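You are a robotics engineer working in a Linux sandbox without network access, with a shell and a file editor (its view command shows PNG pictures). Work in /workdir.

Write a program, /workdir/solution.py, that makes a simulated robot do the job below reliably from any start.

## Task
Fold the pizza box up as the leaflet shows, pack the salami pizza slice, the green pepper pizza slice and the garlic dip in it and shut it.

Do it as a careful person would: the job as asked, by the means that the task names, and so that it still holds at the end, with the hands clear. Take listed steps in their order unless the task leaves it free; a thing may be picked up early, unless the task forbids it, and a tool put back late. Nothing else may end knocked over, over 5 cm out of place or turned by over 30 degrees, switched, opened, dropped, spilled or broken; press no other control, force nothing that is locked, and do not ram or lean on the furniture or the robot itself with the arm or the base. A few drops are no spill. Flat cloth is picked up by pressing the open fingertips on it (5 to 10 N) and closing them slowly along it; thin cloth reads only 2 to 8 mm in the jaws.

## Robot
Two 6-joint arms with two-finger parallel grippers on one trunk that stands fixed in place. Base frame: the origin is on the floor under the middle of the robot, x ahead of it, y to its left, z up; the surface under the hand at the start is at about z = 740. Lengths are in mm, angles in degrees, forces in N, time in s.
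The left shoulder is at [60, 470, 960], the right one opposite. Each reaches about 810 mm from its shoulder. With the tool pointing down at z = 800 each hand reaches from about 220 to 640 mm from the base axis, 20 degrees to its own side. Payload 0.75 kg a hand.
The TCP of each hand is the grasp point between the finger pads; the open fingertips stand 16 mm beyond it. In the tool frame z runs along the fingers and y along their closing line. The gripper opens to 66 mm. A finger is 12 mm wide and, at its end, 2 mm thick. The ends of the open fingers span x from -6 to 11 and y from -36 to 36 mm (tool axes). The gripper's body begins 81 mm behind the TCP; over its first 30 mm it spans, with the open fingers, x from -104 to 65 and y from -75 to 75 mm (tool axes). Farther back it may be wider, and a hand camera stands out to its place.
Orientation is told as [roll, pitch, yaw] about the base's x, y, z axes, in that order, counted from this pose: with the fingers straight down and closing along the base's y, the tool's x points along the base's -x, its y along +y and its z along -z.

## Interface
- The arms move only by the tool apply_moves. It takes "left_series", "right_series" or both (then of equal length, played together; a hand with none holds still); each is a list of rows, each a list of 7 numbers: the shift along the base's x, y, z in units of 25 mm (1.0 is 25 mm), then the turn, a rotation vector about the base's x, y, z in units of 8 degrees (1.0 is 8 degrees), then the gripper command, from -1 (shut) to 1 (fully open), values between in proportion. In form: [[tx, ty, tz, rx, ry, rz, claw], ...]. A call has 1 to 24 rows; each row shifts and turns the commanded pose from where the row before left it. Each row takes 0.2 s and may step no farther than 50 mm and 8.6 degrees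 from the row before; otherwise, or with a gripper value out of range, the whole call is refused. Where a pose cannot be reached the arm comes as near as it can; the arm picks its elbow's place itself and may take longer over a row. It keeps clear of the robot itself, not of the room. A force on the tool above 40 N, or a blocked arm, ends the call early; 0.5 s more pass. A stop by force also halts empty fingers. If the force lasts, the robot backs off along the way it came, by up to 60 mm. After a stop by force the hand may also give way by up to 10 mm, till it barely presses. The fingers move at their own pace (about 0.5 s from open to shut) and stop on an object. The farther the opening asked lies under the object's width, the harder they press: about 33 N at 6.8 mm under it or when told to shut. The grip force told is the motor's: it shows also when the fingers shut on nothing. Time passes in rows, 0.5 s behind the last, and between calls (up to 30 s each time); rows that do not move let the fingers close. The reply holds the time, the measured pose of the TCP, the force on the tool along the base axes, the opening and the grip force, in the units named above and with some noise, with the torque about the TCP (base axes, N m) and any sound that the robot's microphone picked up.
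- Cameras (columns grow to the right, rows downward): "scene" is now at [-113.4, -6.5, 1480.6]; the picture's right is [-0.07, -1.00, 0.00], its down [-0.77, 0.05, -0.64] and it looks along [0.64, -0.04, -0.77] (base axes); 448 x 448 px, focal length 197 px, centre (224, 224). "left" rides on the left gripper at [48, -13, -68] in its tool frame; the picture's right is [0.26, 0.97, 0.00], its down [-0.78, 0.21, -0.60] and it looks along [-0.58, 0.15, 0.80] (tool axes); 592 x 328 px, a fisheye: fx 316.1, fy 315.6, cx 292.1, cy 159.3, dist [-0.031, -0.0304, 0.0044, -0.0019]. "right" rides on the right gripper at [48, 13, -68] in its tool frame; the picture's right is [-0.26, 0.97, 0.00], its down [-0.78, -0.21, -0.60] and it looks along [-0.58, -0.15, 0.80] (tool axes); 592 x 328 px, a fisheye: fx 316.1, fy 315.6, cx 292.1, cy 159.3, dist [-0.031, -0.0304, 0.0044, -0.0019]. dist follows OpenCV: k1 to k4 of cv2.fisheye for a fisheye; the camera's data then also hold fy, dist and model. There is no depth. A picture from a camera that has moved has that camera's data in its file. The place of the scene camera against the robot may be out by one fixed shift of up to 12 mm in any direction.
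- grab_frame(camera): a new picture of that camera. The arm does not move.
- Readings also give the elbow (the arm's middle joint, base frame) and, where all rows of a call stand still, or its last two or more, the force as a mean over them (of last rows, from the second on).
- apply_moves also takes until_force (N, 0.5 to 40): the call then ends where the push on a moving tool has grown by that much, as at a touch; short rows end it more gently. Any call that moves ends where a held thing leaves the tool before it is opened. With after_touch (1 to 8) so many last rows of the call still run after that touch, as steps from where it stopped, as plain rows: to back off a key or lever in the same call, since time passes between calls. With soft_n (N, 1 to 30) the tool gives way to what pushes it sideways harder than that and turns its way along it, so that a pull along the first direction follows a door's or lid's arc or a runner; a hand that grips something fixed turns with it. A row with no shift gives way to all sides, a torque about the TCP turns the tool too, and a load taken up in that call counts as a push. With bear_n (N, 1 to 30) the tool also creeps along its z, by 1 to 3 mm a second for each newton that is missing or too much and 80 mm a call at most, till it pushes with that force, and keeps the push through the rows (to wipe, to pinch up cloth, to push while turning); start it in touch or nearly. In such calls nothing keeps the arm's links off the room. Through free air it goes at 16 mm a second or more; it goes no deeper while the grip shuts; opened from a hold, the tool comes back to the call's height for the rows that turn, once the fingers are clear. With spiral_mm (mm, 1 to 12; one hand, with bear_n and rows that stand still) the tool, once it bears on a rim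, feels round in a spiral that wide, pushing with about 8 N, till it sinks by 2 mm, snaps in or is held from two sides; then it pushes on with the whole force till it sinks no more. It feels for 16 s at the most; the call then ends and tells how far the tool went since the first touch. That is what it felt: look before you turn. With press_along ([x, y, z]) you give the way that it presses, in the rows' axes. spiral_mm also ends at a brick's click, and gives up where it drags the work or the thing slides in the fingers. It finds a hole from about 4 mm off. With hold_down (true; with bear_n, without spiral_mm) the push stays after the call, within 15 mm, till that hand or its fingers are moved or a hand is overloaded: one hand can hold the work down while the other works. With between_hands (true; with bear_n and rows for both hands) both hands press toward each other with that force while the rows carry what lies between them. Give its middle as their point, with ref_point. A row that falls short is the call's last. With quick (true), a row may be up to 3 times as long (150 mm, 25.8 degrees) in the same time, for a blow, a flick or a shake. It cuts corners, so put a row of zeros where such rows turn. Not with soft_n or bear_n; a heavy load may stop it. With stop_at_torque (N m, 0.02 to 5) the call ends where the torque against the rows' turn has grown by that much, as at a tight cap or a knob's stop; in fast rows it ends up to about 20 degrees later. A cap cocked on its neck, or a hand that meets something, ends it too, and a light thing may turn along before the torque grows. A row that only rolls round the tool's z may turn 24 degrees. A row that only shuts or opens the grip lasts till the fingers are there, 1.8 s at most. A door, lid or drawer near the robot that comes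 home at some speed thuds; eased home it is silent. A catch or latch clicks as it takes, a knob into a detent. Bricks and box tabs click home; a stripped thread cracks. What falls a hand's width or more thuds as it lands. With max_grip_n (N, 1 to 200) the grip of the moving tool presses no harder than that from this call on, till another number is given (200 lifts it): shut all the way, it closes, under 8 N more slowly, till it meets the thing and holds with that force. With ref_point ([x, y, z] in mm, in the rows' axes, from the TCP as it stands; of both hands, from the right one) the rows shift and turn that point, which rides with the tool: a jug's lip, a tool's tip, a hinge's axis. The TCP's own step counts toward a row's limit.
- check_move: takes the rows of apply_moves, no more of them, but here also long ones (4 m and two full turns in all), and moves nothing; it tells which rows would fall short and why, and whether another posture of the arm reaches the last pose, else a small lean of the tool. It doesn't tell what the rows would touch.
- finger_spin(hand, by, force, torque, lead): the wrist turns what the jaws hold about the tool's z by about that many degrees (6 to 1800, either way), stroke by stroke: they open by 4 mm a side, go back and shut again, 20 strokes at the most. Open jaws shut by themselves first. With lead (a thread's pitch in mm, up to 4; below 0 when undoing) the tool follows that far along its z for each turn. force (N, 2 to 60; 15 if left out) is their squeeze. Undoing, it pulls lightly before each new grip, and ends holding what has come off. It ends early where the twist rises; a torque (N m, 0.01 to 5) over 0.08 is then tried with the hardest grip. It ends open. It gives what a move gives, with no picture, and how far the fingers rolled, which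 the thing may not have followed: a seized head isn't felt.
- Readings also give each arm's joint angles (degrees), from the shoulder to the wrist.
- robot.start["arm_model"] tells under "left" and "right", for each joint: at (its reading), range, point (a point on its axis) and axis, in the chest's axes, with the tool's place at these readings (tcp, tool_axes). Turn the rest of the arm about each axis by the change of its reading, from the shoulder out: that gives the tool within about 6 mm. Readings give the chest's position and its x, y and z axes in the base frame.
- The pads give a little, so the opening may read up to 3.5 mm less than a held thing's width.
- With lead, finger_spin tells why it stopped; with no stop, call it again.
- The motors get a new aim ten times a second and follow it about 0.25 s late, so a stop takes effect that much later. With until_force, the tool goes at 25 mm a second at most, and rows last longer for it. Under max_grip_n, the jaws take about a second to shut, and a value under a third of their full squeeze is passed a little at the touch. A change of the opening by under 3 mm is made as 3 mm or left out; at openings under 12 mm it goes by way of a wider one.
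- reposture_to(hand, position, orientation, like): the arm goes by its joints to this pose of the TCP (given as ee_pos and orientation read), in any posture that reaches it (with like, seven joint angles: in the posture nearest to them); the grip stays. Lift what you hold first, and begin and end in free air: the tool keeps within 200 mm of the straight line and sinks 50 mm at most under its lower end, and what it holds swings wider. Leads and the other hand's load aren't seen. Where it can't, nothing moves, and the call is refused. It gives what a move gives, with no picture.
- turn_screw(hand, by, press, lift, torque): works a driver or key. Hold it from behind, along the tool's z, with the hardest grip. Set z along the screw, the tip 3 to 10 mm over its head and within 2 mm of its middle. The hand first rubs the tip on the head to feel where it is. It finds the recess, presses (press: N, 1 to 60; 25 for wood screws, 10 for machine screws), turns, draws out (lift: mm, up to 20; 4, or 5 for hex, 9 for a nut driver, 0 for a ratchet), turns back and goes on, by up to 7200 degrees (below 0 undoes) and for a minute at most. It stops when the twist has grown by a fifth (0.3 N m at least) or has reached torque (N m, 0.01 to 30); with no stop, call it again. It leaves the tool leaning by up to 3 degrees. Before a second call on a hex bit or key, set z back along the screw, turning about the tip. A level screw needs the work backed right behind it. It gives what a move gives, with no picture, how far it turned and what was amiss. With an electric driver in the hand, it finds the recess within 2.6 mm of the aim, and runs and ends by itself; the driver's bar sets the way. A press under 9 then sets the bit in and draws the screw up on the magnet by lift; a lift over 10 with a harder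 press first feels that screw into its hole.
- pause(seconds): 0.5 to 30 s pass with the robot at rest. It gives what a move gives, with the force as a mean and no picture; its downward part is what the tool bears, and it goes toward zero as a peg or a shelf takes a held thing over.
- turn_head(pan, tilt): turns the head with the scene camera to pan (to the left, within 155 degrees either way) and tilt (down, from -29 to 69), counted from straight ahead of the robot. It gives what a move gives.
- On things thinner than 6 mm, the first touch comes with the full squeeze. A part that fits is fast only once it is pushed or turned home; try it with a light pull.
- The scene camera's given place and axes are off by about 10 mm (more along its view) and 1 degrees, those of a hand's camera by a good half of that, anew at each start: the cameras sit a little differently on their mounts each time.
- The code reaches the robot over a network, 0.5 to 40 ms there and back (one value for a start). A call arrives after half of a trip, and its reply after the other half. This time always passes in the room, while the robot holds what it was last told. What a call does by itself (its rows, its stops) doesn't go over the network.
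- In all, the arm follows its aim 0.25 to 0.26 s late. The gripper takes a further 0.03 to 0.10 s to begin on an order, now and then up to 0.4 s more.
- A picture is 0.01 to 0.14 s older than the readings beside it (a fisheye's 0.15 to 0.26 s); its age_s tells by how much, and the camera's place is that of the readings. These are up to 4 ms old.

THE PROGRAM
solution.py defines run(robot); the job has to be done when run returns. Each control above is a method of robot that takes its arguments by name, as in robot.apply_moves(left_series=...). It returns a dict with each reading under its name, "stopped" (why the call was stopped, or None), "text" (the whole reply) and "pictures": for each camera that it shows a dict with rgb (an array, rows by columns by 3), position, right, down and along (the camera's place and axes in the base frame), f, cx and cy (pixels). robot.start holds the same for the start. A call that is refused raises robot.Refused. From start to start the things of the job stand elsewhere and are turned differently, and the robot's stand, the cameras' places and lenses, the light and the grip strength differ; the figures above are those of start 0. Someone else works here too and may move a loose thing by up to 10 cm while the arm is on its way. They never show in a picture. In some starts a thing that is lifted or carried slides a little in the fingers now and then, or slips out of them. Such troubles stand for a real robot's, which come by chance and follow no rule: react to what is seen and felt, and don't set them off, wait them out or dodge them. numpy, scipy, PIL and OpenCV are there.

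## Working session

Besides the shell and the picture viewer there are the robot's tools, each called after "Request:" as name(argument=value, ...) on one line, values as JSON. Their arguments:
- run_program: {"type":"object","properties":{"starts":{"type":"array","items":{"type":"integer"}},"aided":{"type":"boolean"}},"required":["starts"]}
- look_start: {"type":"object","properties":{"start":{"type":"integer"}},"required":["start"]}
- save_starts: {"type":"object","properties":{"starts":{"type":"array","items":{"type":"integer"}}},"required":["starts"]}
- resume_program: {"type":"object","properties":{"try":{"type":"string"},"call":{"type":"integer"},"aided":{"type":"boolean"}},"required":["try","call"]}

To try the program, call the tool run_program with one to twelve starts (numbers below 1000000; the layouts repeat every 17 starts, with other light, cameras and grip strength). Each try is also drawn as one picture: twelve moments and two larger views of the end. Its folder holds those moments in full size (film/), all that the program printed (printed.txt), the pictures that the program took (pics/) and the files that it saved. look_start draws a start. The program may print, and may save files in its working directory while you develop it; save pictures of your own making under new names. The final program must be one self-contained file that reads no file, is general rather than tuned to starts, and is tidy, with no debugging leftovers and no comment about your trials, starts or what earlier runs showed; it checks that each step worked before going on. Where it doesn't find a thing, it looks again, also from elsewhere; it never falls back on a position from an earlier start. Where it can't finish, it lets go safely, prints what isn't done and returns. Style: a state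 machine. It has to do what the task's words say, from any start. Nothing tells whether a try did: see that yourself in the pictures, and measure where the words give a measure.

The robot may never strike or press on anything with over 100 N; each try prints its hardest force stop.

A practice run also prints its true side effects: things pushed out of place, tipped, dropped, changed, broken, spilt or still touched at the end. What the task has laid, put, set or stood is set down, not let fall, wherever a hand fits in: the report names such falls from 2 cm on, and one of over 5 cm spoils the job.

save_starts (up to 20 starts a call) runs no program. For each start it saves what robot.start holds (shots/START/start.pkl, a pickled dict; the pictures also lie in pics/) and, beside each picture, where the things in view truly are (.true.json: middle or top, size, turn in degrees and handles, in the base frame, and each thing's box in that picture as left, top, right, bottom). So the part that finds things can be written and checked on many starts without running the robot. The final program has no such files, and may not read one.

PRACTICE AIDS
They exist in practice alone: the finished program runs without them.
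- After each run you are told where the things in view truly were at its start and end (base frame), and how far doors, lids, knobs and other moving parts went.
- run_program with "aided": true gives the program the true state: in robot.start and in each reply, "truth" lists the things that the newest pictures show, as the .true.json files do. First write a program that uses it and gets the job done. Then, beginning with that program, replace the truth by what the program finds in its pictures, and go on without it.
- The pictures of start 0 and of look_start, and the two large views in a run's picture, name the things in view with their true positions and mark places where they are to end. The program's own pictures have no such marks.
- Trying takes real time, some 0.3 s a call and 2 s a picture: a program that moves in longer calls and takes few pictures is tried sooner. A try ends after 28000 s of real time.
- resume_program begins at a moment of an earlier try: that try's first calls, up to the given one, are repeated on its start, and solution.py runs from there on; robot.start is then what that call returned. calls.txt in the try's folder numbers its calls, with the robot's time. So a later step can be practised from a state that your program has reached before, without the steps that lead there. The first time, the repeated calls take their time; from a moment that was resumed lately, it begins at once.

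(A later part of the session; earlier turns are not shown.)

View /tmp/a.png

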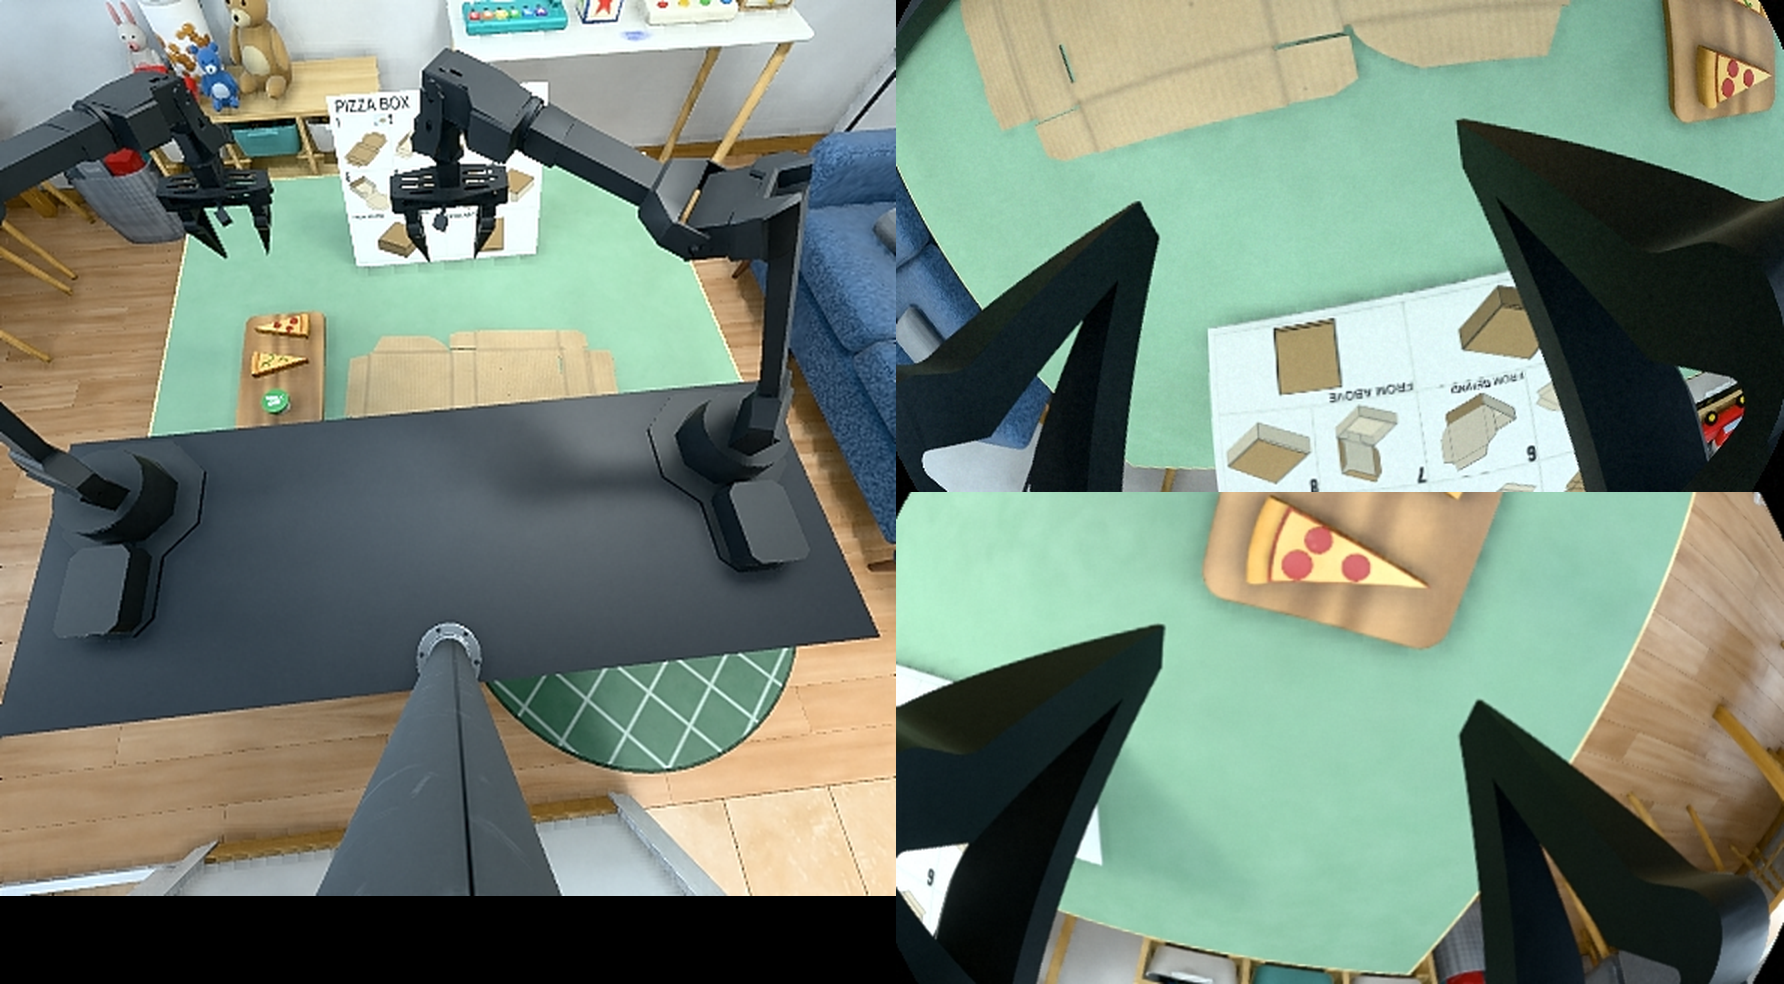

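```bash
mkdir -p /workdir/dev && cd /workdir/dev && cat > base0.py <<'EOF'
import math, time
import numpy as np
import cv2
from scipy.spatial.transform import Rotation as Rot

R0 = np.diag([-1.0, 1.0, -1.0])
def rpy2R(o):
    return Rot.from_euler('xyz', o, degrees=True).as_matrix() @ R0
def R2rpy(R):
    return Rot.from_matrix(R @ R0).as_euler('xyz', degrees=True)
def rays(pic, uv):
    uv = np.asarray(uv, float).reshape(-1, 2)
    x = (uv[:, 0] - pic['cx']) / pic['f']; y = (uv[:, 1] - pic['cy']) / pic.get('fy', pic['f'])
    if pic.get('model') == 'fisheye':
        k = pic['dist']; rd = np.hypot(x, y) + 1e-12; t = rd.copy()
        for _ in range(12):
            t2 = t * t
            f = t * (1 + t2 * (k[0] + t2 * (k[1] + t2 * (k[2] + t2 * k[3])))) - rd
            t -= f / (1 + t2 * (3 * k[0] + t2 * (5 * k[1] + t2 * (7 * k[2] + t2 * 9 * k[3]))))
        d = np.c_[np.sin(t) * x / rd, np.sin(t) * y / rd, np.cos(t)]
    else:
        d = np.c_[x, y, np.ones_like(x)]; d /= np.linalg.norm(d, axis=1)[:, None]
    return d @ np.array([pic['right'], pic['down'], pic['along']])
def project(pic, P):
    P = np.asarray(P, float).reshape(-1, 3)
    c = (P - pic['position']) @ np.array([pic['right'], pic['down'], pic['along']]).T
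    if pic.get('model') == 'fisheye':
        k = pic['dist']; r = np.hypot(c[:, 0], c[:, 1]) + 1e-12; t = np.minimum(np.arctan2(r, c[:, 2]), 1.35); t2 = t * t
        s = t * (1 + t2 * (k[0] + t2 * (k[1] + t2 * (k[2] + t2 * k[3])))) / r
    else:
        s = 1 / np.maximum(c[:, 2], 1e-6)
    return np.c_[pic['cx'] + pic['f'] * c[:, 0] * s, pic['cy'] + pic.get('fy', pic['f']) * c[:, 1] * s]
def onplane(pic, uv, z):
    d = rays(pic, uv); p = np.asarray(pic['position'])
    return p + d * ((z - p[2]) / d[:, 2])[:, None]

class Arms:
    def __init__(s, robot):
        s.r = robot; s.last = robot.start
        s.cmd = {h: [np.array(robot.start[h + '_ee_pos'], float), rpy2R(robot.start[h + '_orientation']), 1.0] for h in ('left', 'right')}
    def pos(s, h): return np.array(s.last[h + '_ee_pos'], float)
    def rot(s, h): return rpy2R(s.last[h + '_orientation'])
    def go(s, h, p=None, R=None, g=None, step=40, turn=8, still=0, **kw):
        p0, Q0, g0 = s.cmd[h]
        p = p0 if p is None else np.array(p, float); R = Q0 if R is None else R; g = g0 if g is None else g
        rv = Rot.from_matrix(R @ Q0.T).as_rotvec(degrees=True)
        n = max(1, math.ceil(np.linalg.norm(p - p0) / step), math.ceil(np.linalg.norm(rv) / turn))
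        rows = [list((p - p0) / n / 25) + list(rv / n / 8) + [g] for _ in range(n)] + [[0] * 6 + [g]] * still
        while rows:
            s.last = s.r.apply_moves(**{h + '_series': [[float(x) for x in r] for r in rows[:24]]}, **kw); rows = rows[24:]
        s.cmd[h] = [p, R, g]
        print(h, 'cmd', p.round(1), R2rpy(R).round(1), 'got', s.last[h + '_ee_pos'], s.last[h + '_orientation'], 'F', s.last[h + '_wrist_force'], 'stop', s.last['stopped'])
        return s.last
EOF
cat > e1.py <<'EOF'
def run(robot):
    A = Arms(robot)
    print(robot.start['text'])
    r = A.go('right', [400, -60, 1020], rpy2R([0, -20, 0]))
    print(r['text']); print(r.keys(), r['pictures'].keys())
    robot.grab_frame(camera='right')
    for p, o in [([480, -70, 1000], [0, -30, 0]), ([520, -120, 980], [0, -35, 0]), ([520, -40, 980], [0, -35, 0]), ([520, 40, 980], [0, -35, 0]), ([520, 40, 900], [0, -35, 0]), ([520, -40, 900], [0, -35, 0]), ([520, -120, 900], [0, -35, 0])]:
        A.go('right', p, rpy2R(o), still=2)
        r = robot.grab_frame(camera='right')
    print(r['text']); print(r.keys())
    robot.grab_frame(camera='scene')
EOF
python3 -c "
exec(open('base0.py').read())
import pickle
s=pickle.load(open('../shots/2/start.pkl','rb'))
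p=s['pictures']['scene']
print(onplane(p,[[178.5,133],[268.5,127]],740))
for z in [800,820,840,860]: print(z,onplane(p,[[35,222],[380,191],[439,318]],z))
print(rays(p,[[164,48],[274,41]]), p['position'])
"
```

```text
[[ 614.96451045  135.98075628  740.        ]
 [ 613.15818442 -286.15397034  740.        ]]
800 [[ 187.67705211  628.18151483  800.        ]
 [ 197.69617255 -621.85158741  800.        ]
 [-235.45188625 -632.82654725  800.        ]]
820 [[ 177.65486898  608.82891331  820.        ]
 [ 187.36829543 -603.06435362  820.        ]
 [-232.56395685 -613.7044558   820.        ]]
840 [[ 167.63268585  589.47631179  840.        ]
 [ 177.04041831 -584.27711983  840.        ]
 [-229.67602744 -594.58236435  840.        ]]
860 [[ 157.61050272  570.12371027  860.        ]
 [ 166.71254119 -565.48988605  860.        ]
 [-226.78809804 -575.4602729   860.        ]]
[[ 0.88395159  0.13757282 -0.44684381]
 [ 0.86265138 -0.2608222  -0.43337632]] [-140.8   -6.1 1455.5]
```

```bash
cd /workdir/dev && cat base0.py e1.py > ../solution.py
```

```text
(no output)
```

Request:
run_program(starts=[2], aided=true)

```text
start 2: the program ran to its end; ended at 10 s after 17 calls; force stops 0; side effects: none; picture: runs/003_start2/film.png
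truly, at the start (base frame, mm): pizza box middle [264.0, -195.0, 741.0], turned -5.0 degrees; salami pizza slice middle [442.0, 290.0, 761.0], turned -90.0 degrees; pizza box inside top [264.0, -193.0, 743.0], turned -5.0 degrees; green pepper pizza slice middle [355.0, 289.0, 761.0], turned 90.0 degrees; garlic dip middle [260.0, 290.0, 764.0], turned -90.0 degrees; pizza serving board middle [350.0, 290.0, 746.0], turned -90.0 degrees; pizza box right back ear middle [385.0, -90.0, 741.0], turned to 0.0 degrees (shut 90.0, open 0.0); pizza box back wall middle [275.0, -79.0, 741.0], turned to -0.0 degrees (shut 90.0, open 0.0); pizza box right lid wing middle [386.0, 25.0, 741.0], turned to 0.0 degrees (shut 90.0, open 0.0); pizza box lid middle [285.0, 32.0, 741.0], turned to 0.0 degrees (shut 90.0, open 0.0); pizza box lid flap middle [295.0, 138.0, 741.0], turned to 0.0 degrees (shut 90.0, open 0.0); pizza box right side middle [375.0, -205.0, 741.0], turned to 0.0 degrees (shut 90.0, open 0.0); pizza box left back ear middle [164.0, -69.0, 741.0], turned to 0.0 degrees (shut 90.0, open 0.0); pizza box left lid wing middle [185.0, 44.0, 741.0], turned to 0.0 degrees (shut 90.0, open 0.0); pizza box left side middle [153.0, -184.0, 741.0], turned to -0.0 degrees (shut 90.0, open 0.0); pizza box right front ear middle [363.0, -322.0, 741.0], turned to -0.0 degrees (shut 90.0, open 0.0)
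truly, at the end (base frame, mm): pizza box middle [264.0, -195.0, 741.0], turned -5.0 degrees; salami pizza slice middle [442.0, 290.0, 761.0], turned -90.0 degrees; pizza box inside top [264.0, -193.0, 743.0], turned -5.0 degrees; green pepper pizza slice middle [355.0, 289.0, 761.0], turned 90.0 degrees; garlic dip middle [260.0, 290.0, 764.0], turned -90.0 degrees; pizza box right side middle [375.0, -205.0, 741.0], turned to 0.0 degrees (shut 90.0, open 0.0); pizza box leaflet middle [710.0, -78.0, 873.0], turned -90.0 degrees; pizza box right back ear middle [385.0, -90.0, 741.0], turned to 0.0 degrees (shut 90.0, open 0.0); pizza serving board middle [350.0, 290.0, 746.0], turned -90.0 degrees; pizza box right front ear middle [363.0, -322.0, 741.0], turned to -0.0 degrees (shut 90.0, open 0.0); pizza box right lid wing middle [386.0, 25.0, 741.0], turned to 0.0 degrees (shut 90.0, open 0.0); pizza box back wall middle [275.0, -79.0, 741.0], turned to -0.0 degrees (shut 90.0, open 0.0); pizza box lid flap middle [295.0, 138.0, 741.0], turned to 0.0 degrees (shut 90.0, open 0.0); pizza box front wall middle [253.0, -310.0, 741.0], turned to -0.0 degrees (shut 90.0, open 0.0); pizza box lid middle [285.0, 32.0, 741.0], turned to 0.0 degrees (shut 90.0, open 0.0); pizza box wall top middle [250.0, -338.0, 741.0], turned to -0.0 degrees (shut 90.0, open 0.0)
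truly, parts that move: pizza box right back ear turns from 90 (shut) to 0 (open) degrees: 0 at the start, 0 to 0 on the way, 0 at the end; pizza box back wall turns from 90 (shut) to 0 (open) degrees: -0 at the start, -0 to -0 on the way, -0 at the end; pizza box right lid wing turns from 90 (shut) to 0 (open) degrees: 0 at the start, 0 to 0 on the way, 0 at the end; pizza box lid turns from 90 (shut) to 0 (open) degrees: 0 at the start, 0 to 0 on the way, 0 at the end; pizza box lid flap turns from 90 (shut) to 0 (open) degrees: 0 at the start, 0 to 0 on the way, 0 at the end; pizza box right side turns from 90 (shut) to 0 (open) degrees: 0 at the start, 0 to 0 on the way, 0 at the end; pizza box left back ear turns from 90 (shut) to 0 (open) degrees: 0 at the start, 0 to 0 on the way, 0 at the end; pizza box left lid wing turns from 90 (shut) to 0 (open) degrees: 0 at the start, 0 to 0 on the way, 0 at the end
0.1
right_joint angles: [55.2, 32.3, 0.0, 51.1, 0.0, 98.1, 54.8]
right_elbow: [179.9, -297.1, 1182.0]
chest position: [0.0, 0.0, 960.1]
chest axes: [[1.0, -0.0002, 0.0], [0.0002, 1.0, 0.0], [0.0, 0.0, 1.0]]
head pan, tilt: [-5.3, 68.3]
right cmd [ 400.  -60. 1020.] [  0. -20.   0.] got [401.2, -58.6, 1012.1] [-0.9, -19.1, 0.8] F [7.5, 10.0, 2.1] stop None
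clock: 1.2
left_ee_pos: [431.6, 265.6, 977.5]
left_orientation: [0.6, 1.5, -0.2]
left_wrist_force: [-3.0, 1.0, -1.3]
left_moment: [-0.02, -0.12, 0.01]
left_opening: 65.9
left_finger_force: 0.1
left_joint angles: [28.7, 15.0, 0.0, 86.0, 0.2, 80.7, 28.4]
left_elbow: [179.1, 404.8, 1234.0]
right_ee_pos: [401.2, -58.6, 1012.1]
right_orientation: [-0.9, -19.1, 0.8]
right_wrist_force: [7.5, 10.0, 2.1]
right_moment: [-0.06, 0.1, 0.04]
right_opening: 65.9
right_finger_force: 0.0
right_joint angles: [56.3, 28.9, 0.0, 59.7, -16.4, 81.4, 56.7]
right_elbow: [168.7, -306.0, 1194.0]
right joints allow a turn about the tool's z of: [110.0, -230.0]
chest position: [0.0, 0.0, 960.1]
chest axes: [[1.0, 0.0, 0.0], [0.0, 1.0, 0.0], [0.0, 0.0, 1.0]]
head pan, tilt: [-5.3, 68.3]
dict_keys(['stopped', 'text', 'clock', 'left_ee_pos', 'left_orientation', 'left_wrist_force', 'left_moment', 'left_opening', 'left_finger_force', 'left_joint angles', 'left_elbow', 'right_ee_pos', 'right_orientation', 'right_wrist_force', 'right_moment', 'right_opening', 'right_finger_force', 'right_joint angles', 'right_elbow', "right joints allow a turn about the tool's z of", 'chest position', 'chest axes', 'head pan, tilt', 'truth', 'pictures']) dict_keys([])
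right cmd [ 480.  -70. 1000.] [  0. -30.   0.] got [476.2, -67.9, 1001.0] [0.2, -29.4, 0.5] F [-5.0, -6.4, -2.3] stop None
right cmd [ 520. -120.  980.] [  0. -35.   0.] got [517.8, -117.2, 967.5] [-0.6, -33.7, 1.1] F [7.4, 7.8, 0.1] stop None
right cmd [520. -40. 980.] [  0. -35.   0.] got [516.7, -39.9, 979.2] [0.0, -34.4, 0.6] F [-8.6, -10.0, -2.9] stop None
right cmd [520.  40. 980.] [  0. -35.   0.] got [516.5, -5.1, 974.4] [-0.5, -34.3, 1.0] F [-3.7, -4.7, 0.4] stop None
right cmd [520.  40. 900.] [  0. -35.   0.] got [514.2, -7.4, 880.8] [-1.3, -34.0, 1.5] F [5.4, 7.4, -1.8] stop None
right cmd [520. -40. 900.] [  0. -35.   0.] got [517.2, -88.6, 884.7] [-0.9, -34.1, 1.0] F [7.4, 8.0, -1.7] stop None
right cmd [ 520. -120.  900.] [  0. -35.   0.] got [518.2, -164.7, 890.1] [-0.1, -34.2, 0.2] F [6.6, 5.4, -1.5] stop None
taken
dict_keys(['stopped', 'text', 'taken', 'truth', 'pictures'])
```

```bash
cd /workdir/runs/003_start2; ls . pics film; cat calls.txt | cut -c1-300; python3 -c "
from PIL import Image
import glob
fs=sorted(glob.glob('pics/*_right.png'))[1:]
print(fs)
W=Image.new('RGB',(888*2,492*4))
for j,f in enumerate(fs[:8]): W.paste(Image.open(f).rotate(180).resize((888,492),Image.LANCZOS),((j%2)*888,(j//2)*492))
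W.save('/tmp/a.png')
"
```

```text
.:
calls.txt
film
film.png
pics
printed.txt
solution.py

film:
00_0s.png
01_0s.png
02_5s.png
03_5s.png
04_5s.png
05_5s.png
06_10s.png
07_10s.png
08_10s.png
09_10s.png
10_10s.png
11_10s.png

pics:
000_left.json
000_left.png
000_right.json
000_right.png
000_scene.json
000_scene.png
002_right.json
002_right.png
004_right.json
004_right.png
006_right.json
006_right.png
009_right.json
009_right.png
011_right.json
011_right.png
013_right.json
013_right.png
015_right.json
015_right.png
017_right.json
017_right.png
018_scene.json
018_scene.png
1 1.2 s apply_moves
2 1.2 s grab_frame
3 2.7 s apply_moves
4 2.8 s grab_frame
5 4.1 s apply_moves
6 4.1 s grab_frame
7 5.4 s apply_moves
8 5.4 s grab_frame
9 6.2 s apply_moves
10 6.2 s grab_frame
11 7.6 s apply_moves
12 7.6 s grab_frame
13 8.9 s apply_moves
14 8.9 s grab_frame
15 10.2 s apply_moves
16 10.2 s grab_frame
17 10.2 s grab_frame
['pics/002_right.png', 'pics/004_right.png', 'pics/006_right.png', 'pics/009_right.png', 'pics/011_right.png', 'pics/013_right.png', 'pics/015_right.png', 'pics/017_right.png']
```

View /tmp/a.png

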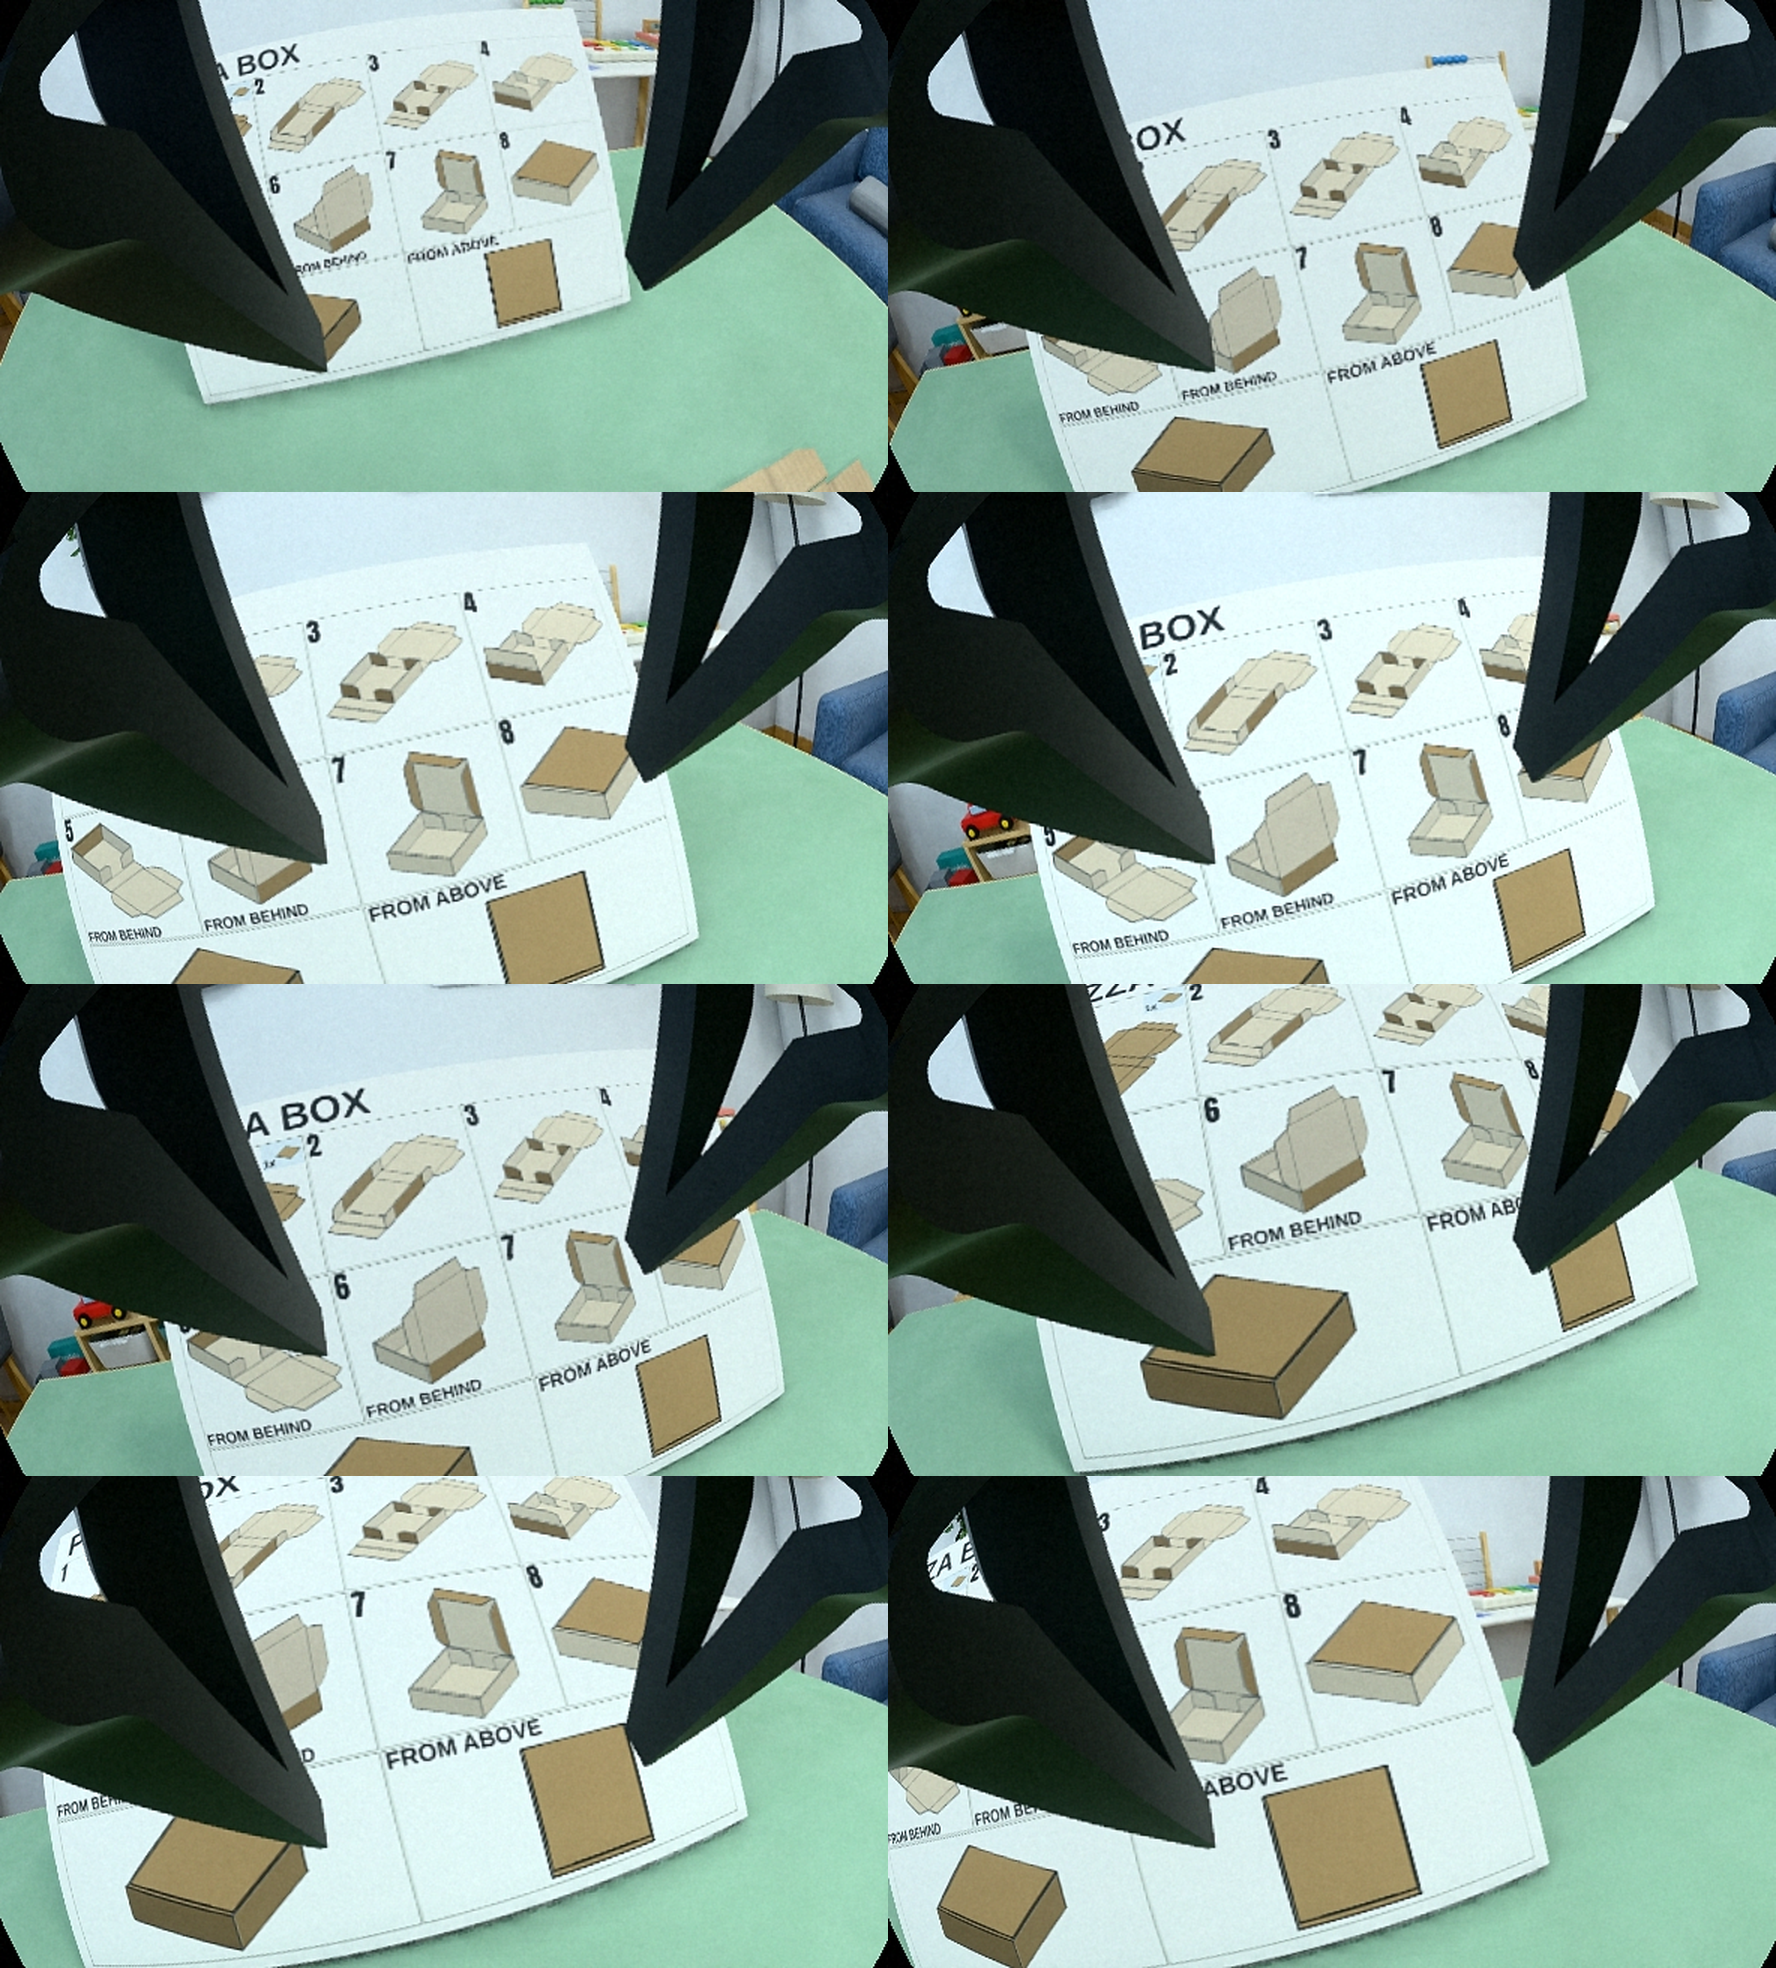

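View /workdir/runs/003_start2/film.png

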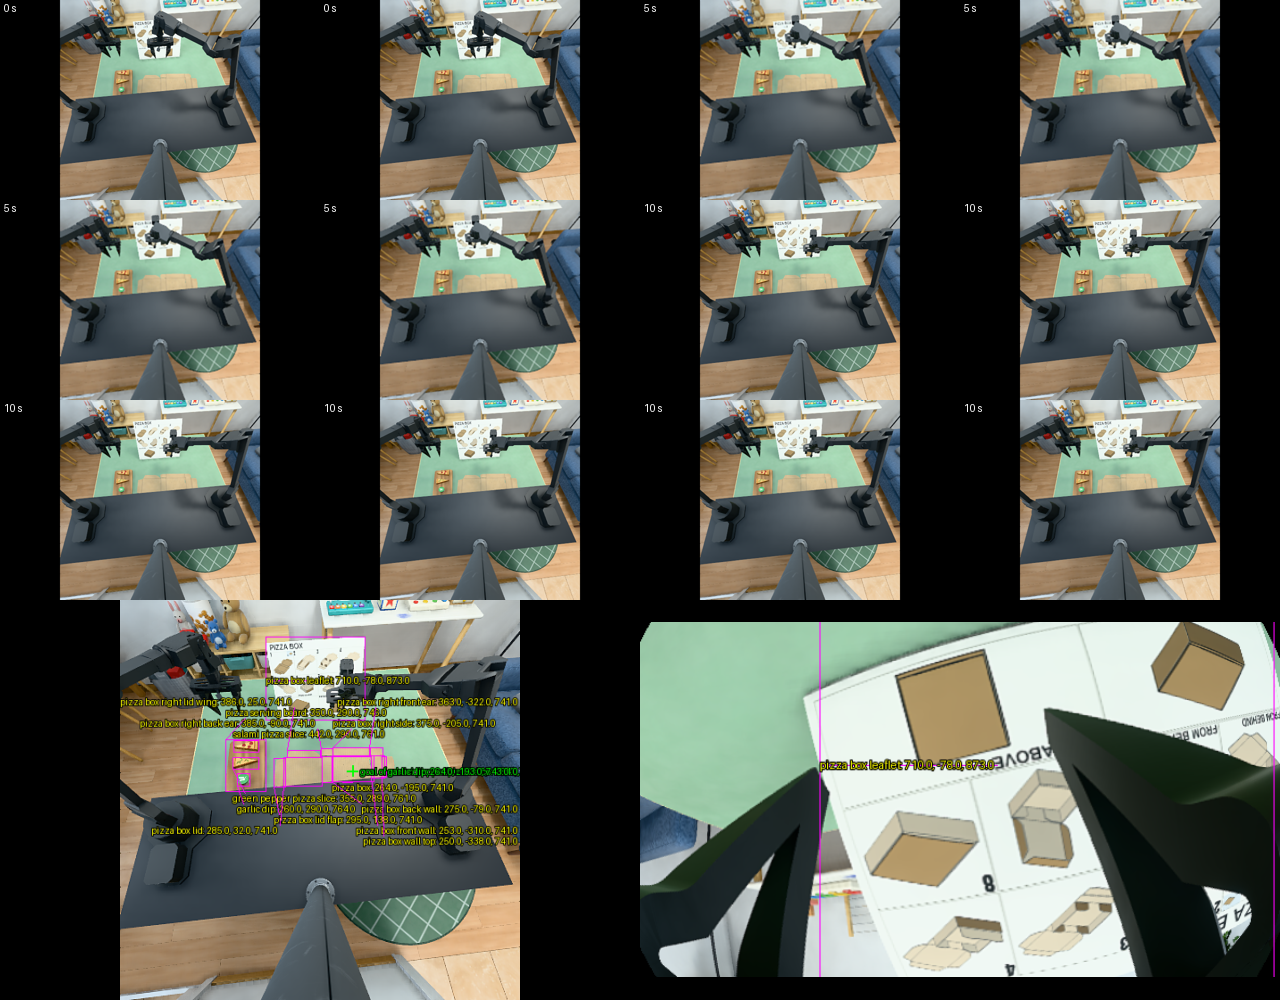

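```bash
cd /workdir/runs/003_start2; python3 -c "
from PIL import Image
W=Image.new('RGB',(1800,1600))
im=Image.open('pics/006_right.png').rotate(180)
W.paste(im.crop((200,60,440,260)).resize((1080,900),Image.BICUBIC),(0,0))
im=Image.open('pics/011_right.png').rotate(180)
W.paste(im.crop((110,85,340,290)).resize((800,700),Image.BICUBIC),(0,900))
im=Image.open('pics/006_right.png').rotate(180)
W.paste(im.crop((35,210,145,300)).resize((720,590),Image.BICUBIC),(1080,0))
im=Image.open('pics/017_right.png').rotate(180)
W.paste(im.crop((150,0,400,200)).resize((1000,800),Image.BICUBIC),(800,800))
W.save('/tmp/a.png')
"
```

```text
(no output)
```

View /tmp/a.png

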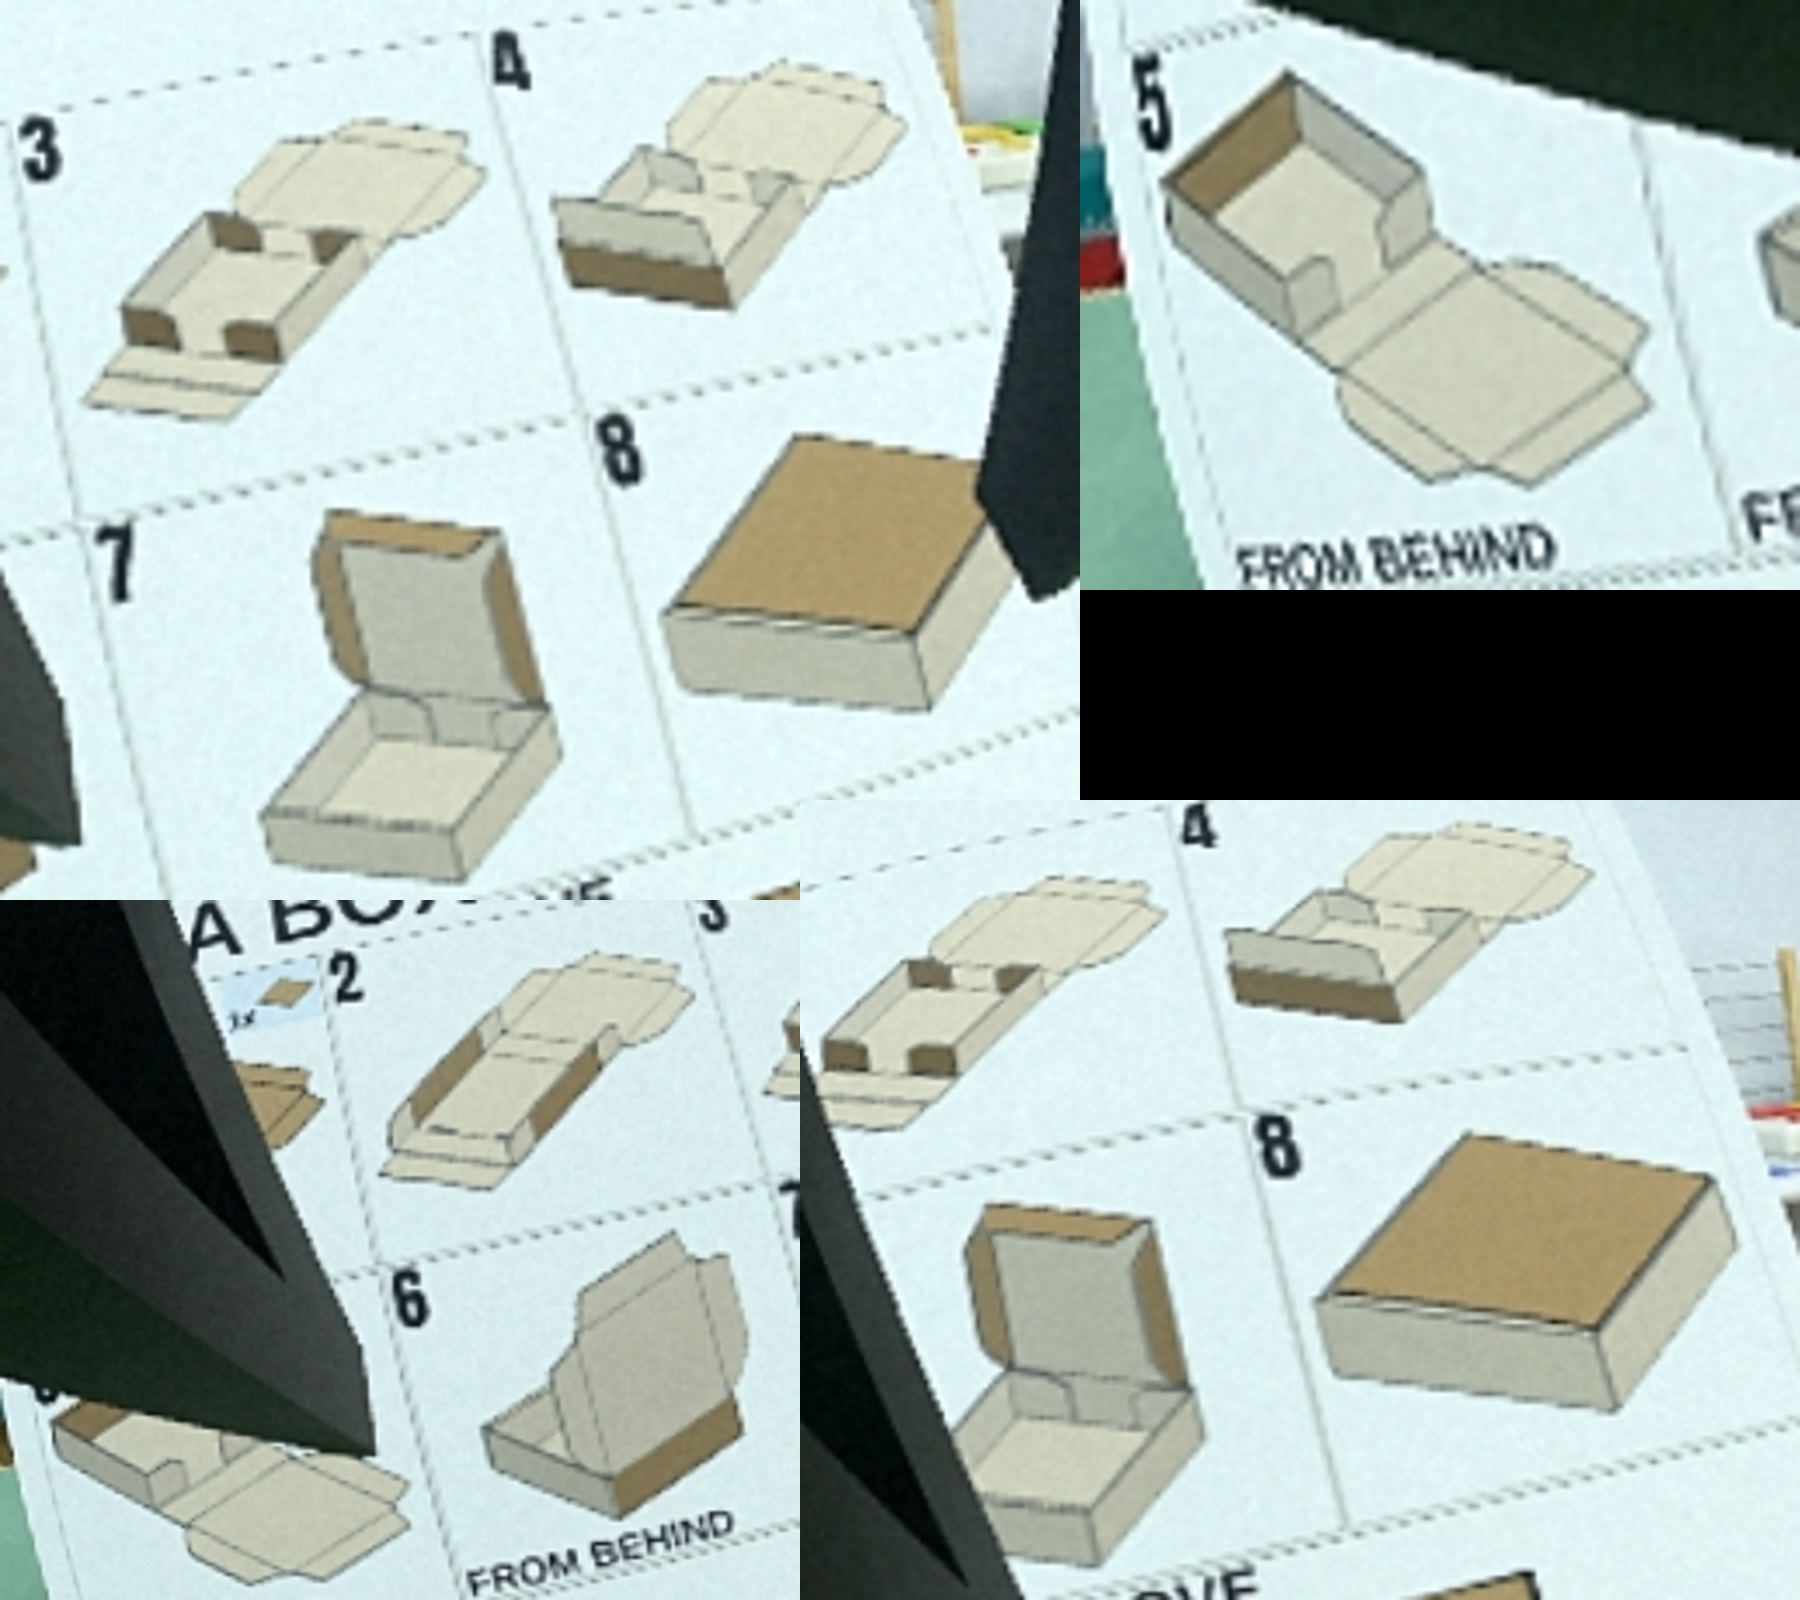

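```bash
cd /workdir/dev && cat > kin.py <<'EOF'
SIDE = {'left': 1.0, 'right': -1.0}
def _rz(a): c, s = math.cos(a), math.sin(a); return np.array([[c, -s, 0], [s, c, 0], [0, 0, 1.0]])
def _ry(a): c, s = math.cos(a), math.sin(a); return np.array([[c, 0, s], [0, 1.0, 0], [-s, 0, c]])
def shoulder(h): return np.array([60.0, 470.0 * SIDE[h], 960.0])
def fk(h, q):
    """q: six joint angles in degrees."""
    q = np.radians(q); m = -SIDE[h]
    R = _rz(m * q[0]) @ _ry(q[1])
    p = shoulder(h) + R @ [60.0, 0, 300.0]
    R = R @ _ry(q[2])
    p = p + R @ [0, 0, 300.0]
    R = R @ _rz(m * q[3]) @ _ry(q[4]) @ _rz(m * q[5])
    return p + R @ [0, 0, 199.8], R
def ik(h, p, R, like=None):
    m = -SIDE[h]
    w = np.asarray(p, float) - R[:, 2] * 199.8 - shoulder(h)
    a0 = math.atan2(w[1], w[0]); r = math.hypot(w[0], w[1]); d = math.hypot(r, w[2])
    L1, L2 = math.hypot(60, 300), 300.0
    if d > L1 + L2 or d < 50: return None
    e = math.acos((d * d - L1 * L1 - L2 * L2) / (2 * L1 * L2))
    b = math.atan2(r, w[2]) - math.atan2(L2 * math.sin(e), L1 + L2 * math.cos(e))
    off = math.atan2(60, 300)
    a1 = b - off; a2 = e + off
    M = (_rz(a0) @ _ry(a1 + a2)).T @ R
    a4 = math.acos(max(-1, min(1, M[2, 2]))); a3 = math.atan2(M[1, 2], M[0, 2]); a5 = math.atan2(M[2, 1], -M[2, 0])
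    sols = [np.degrees([m * a0, a1, a2, m * a3, a4, m * a5]), np.degrees([m * a0, a1, a2, m * (a3 + math.pi), -a4, m * (a5 + math.pi)])]
    sols = [(s + 180) % 360 - 180 for s in sols]
    like = np.array([0, 0, 90, 0, 90, 0]) if like is None else np.asarray(like)
    return min(sols, key=lambda s: abs(s[3] - like[3]) + 0.5 * abs(s[4] - like[4]))
def q6(j): return np.array([j[0], j[1], j[3], j[4], j[5], j[6]], float)
EOF
cat > logger.py <<'EOF'
import pickle
class Logged:
    def __init__(s, robot):
        s._r = robot; s.start = robot.start; s.Refused = robot.Refused; s.log = [('start', {}, s._strip(robot.start))]
    def _strip(s, r):
        d = {k: v for k, v in r.items() if k != 'pictures'}
        d['pictures'] = {c: dict(p) for c, p in r.get('pictures', {}).items()}
        return d
    def __getattr__(s, name):
        f = getattr(s._r, name)
        def g(**kw):
            r = f(**kw); s.log.append((name, kw, s._strip(r))); return r
        return g
    def note(s, *a): s.log.append(('note', a, {}))
    def save(s):
        with open('log.pkl', 'wb') as f: pickle.dump(s.log, f)
def run(robot):
    L = Logged(robot)
    try: main(L)
    finally: L.save()
EOF
python3 -c "
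exec(open('base0.py').read());exec(open('kin.py').read())
import pickle
for i in range(6):
  s=pickle.load(open(f'../shots/{i}/start.pkl','rb'))
  for h in SIDE:
    q=q6(s[h+'_joint angles']); p,R=fk(h,q)
    print(h,(p-s[h+'_ee_pos']).round(1),(R2rpy(R)-s[h+'_orientation']).round(1),(ik(h,p,R)-q).round(3))
"
cat > e2.py <<'EOF'
def main(robot):
    A = Arms(robot)
    rng = np.random.default_rng(0)
    # pictures of the blank
    A.go('left', [330, 420, 1000], rpy2R([0, 0, 0]))
    for p, o in [([330, -100, 1000], [0, 25, 0]), ([330, -100, 920], [0, 25, 0]), ([330, -200, 880], [0, 25, 0]), ([330, 0, 880], [0, 25, 0]), ([400, -150, 830], [0, 0, 0]), ([400, -150, 830], [0, 0, 45]), ([330, -200, 830], [0, 0, 90]), ([330, -200, 900], [0, 0, 90]), ([350, -100, 830], [0, 0, 135])]:
        A.go('right', p, rpy2R(o), still=2)
        robot.grab_frame(camera='right')
    A.go('right', [350, -250, 950], rpy2R([0, 0, 0]))
    for p, o in [([330, 150, 950], [0, 25, 0]), ([330, 150, 880], [0, 25, 0]), ([330, 100, 850], [0, 0, -90]), ([330, 380, 900], [0, 25, 0])]:
        A.go('left', p, rpy2R(o), still=2)
        robot.grab_frame(camera='left')
    # look at the right gripper with the left camera
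    A.go('left', [400, 150, 950], rpy2R([0, -55, -90]), still=2)
    for p, o, g in [([400, -30, 900], [0, 0, 0], 1), ([400, -30, 900], [0, 0, 90], 1), ([400, -30, 900], [0, 0, 90], -1), ([400, -30, 900], [0, 0, 45], -1)]:
        A.go('right', p, rpy2R(o), g=g, still=3)
        robot.grab_frame(camera='left'); robot.grab_frame(camera='right'); robot.grab_frame(camera='scene')
    A.go('left', [330, 420, 1000], rpy2R([0, 0, 0]))
    A.go('right', [380, -200, 880], rpy2R([0, 0, 0]))
    robot.note('ident')
    for ax in range(3):
        for d in [2] * 10 + [-2] * 20 + [2] * 10:
            p = A.cmd['right'][0].copy(); p[ax] += d
            A.go('right', p)
    for k in range(40):
        p = np.array([380, -200, 880]) + rng.uniform(-1, 1, 3) * [100, 120, 60]
        A.go('right', p, rpy2R(rng.uniform(-1, 1, 3) * [25, 25, 50]), step=25)
        A.go('right', still=2)
EOF
cat base0.py kin.py logger.py e2.py > ../solution.py
```

```text
left [ 0.5  0.5 -0.2] [-0.1  0.1 -0. ] [ 0.  0.  0.  0. -0.  0.]
right [0.5 0.3 0.2] [0.  0.1 0.1] [ 0.  0.  0. -0. -0.  0.]
left [ 0.4 -0.3 -0.6] [0. 0. 0.] [ 0.  0. -0.  0.  0. -0.]
right [-0.1  0.5 -0.3] [-0.   0.   0.1] [-0.  0. -0. -0.  0.  0.]
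left [ 0.   0.1 -0.1] [-0.   0.  -0.1] [ 0.  0.  0. -0. -0.  0.]
right [ 0.7  0.4 -0.8] [-0.   0.1 -0. ] [-0. -0.  0.  0. -0.  0.]
left [ 0.1 -0.3  0.1] [-0.   0.1 -0.1] [ 0. -0.  0.  0.  0.  0.]
right [-0.1  0.4 -0. ] [0.  0.  0.1] [ 0. -0.  0.  0.  0. -0.]
left [ 0.4 -0.4  0. ] [-0.   0.1  0. ] [-0.  0. -0.  0.  0.  0.]
right [ 0.4 -0.  -0.5] [-0.  0. -0.] [-0.  0. -0.  0.  0.  0.]
left [ 0.7  0.3 -0.2] [ 0. -0. -0.] [-0. -0. -0.  0. -0. -0.]
right [ 0.6 -0.2 -0.4] [-0.   0.1  0. ] [ 0.  0.  0. -0.  0. -0.]
```

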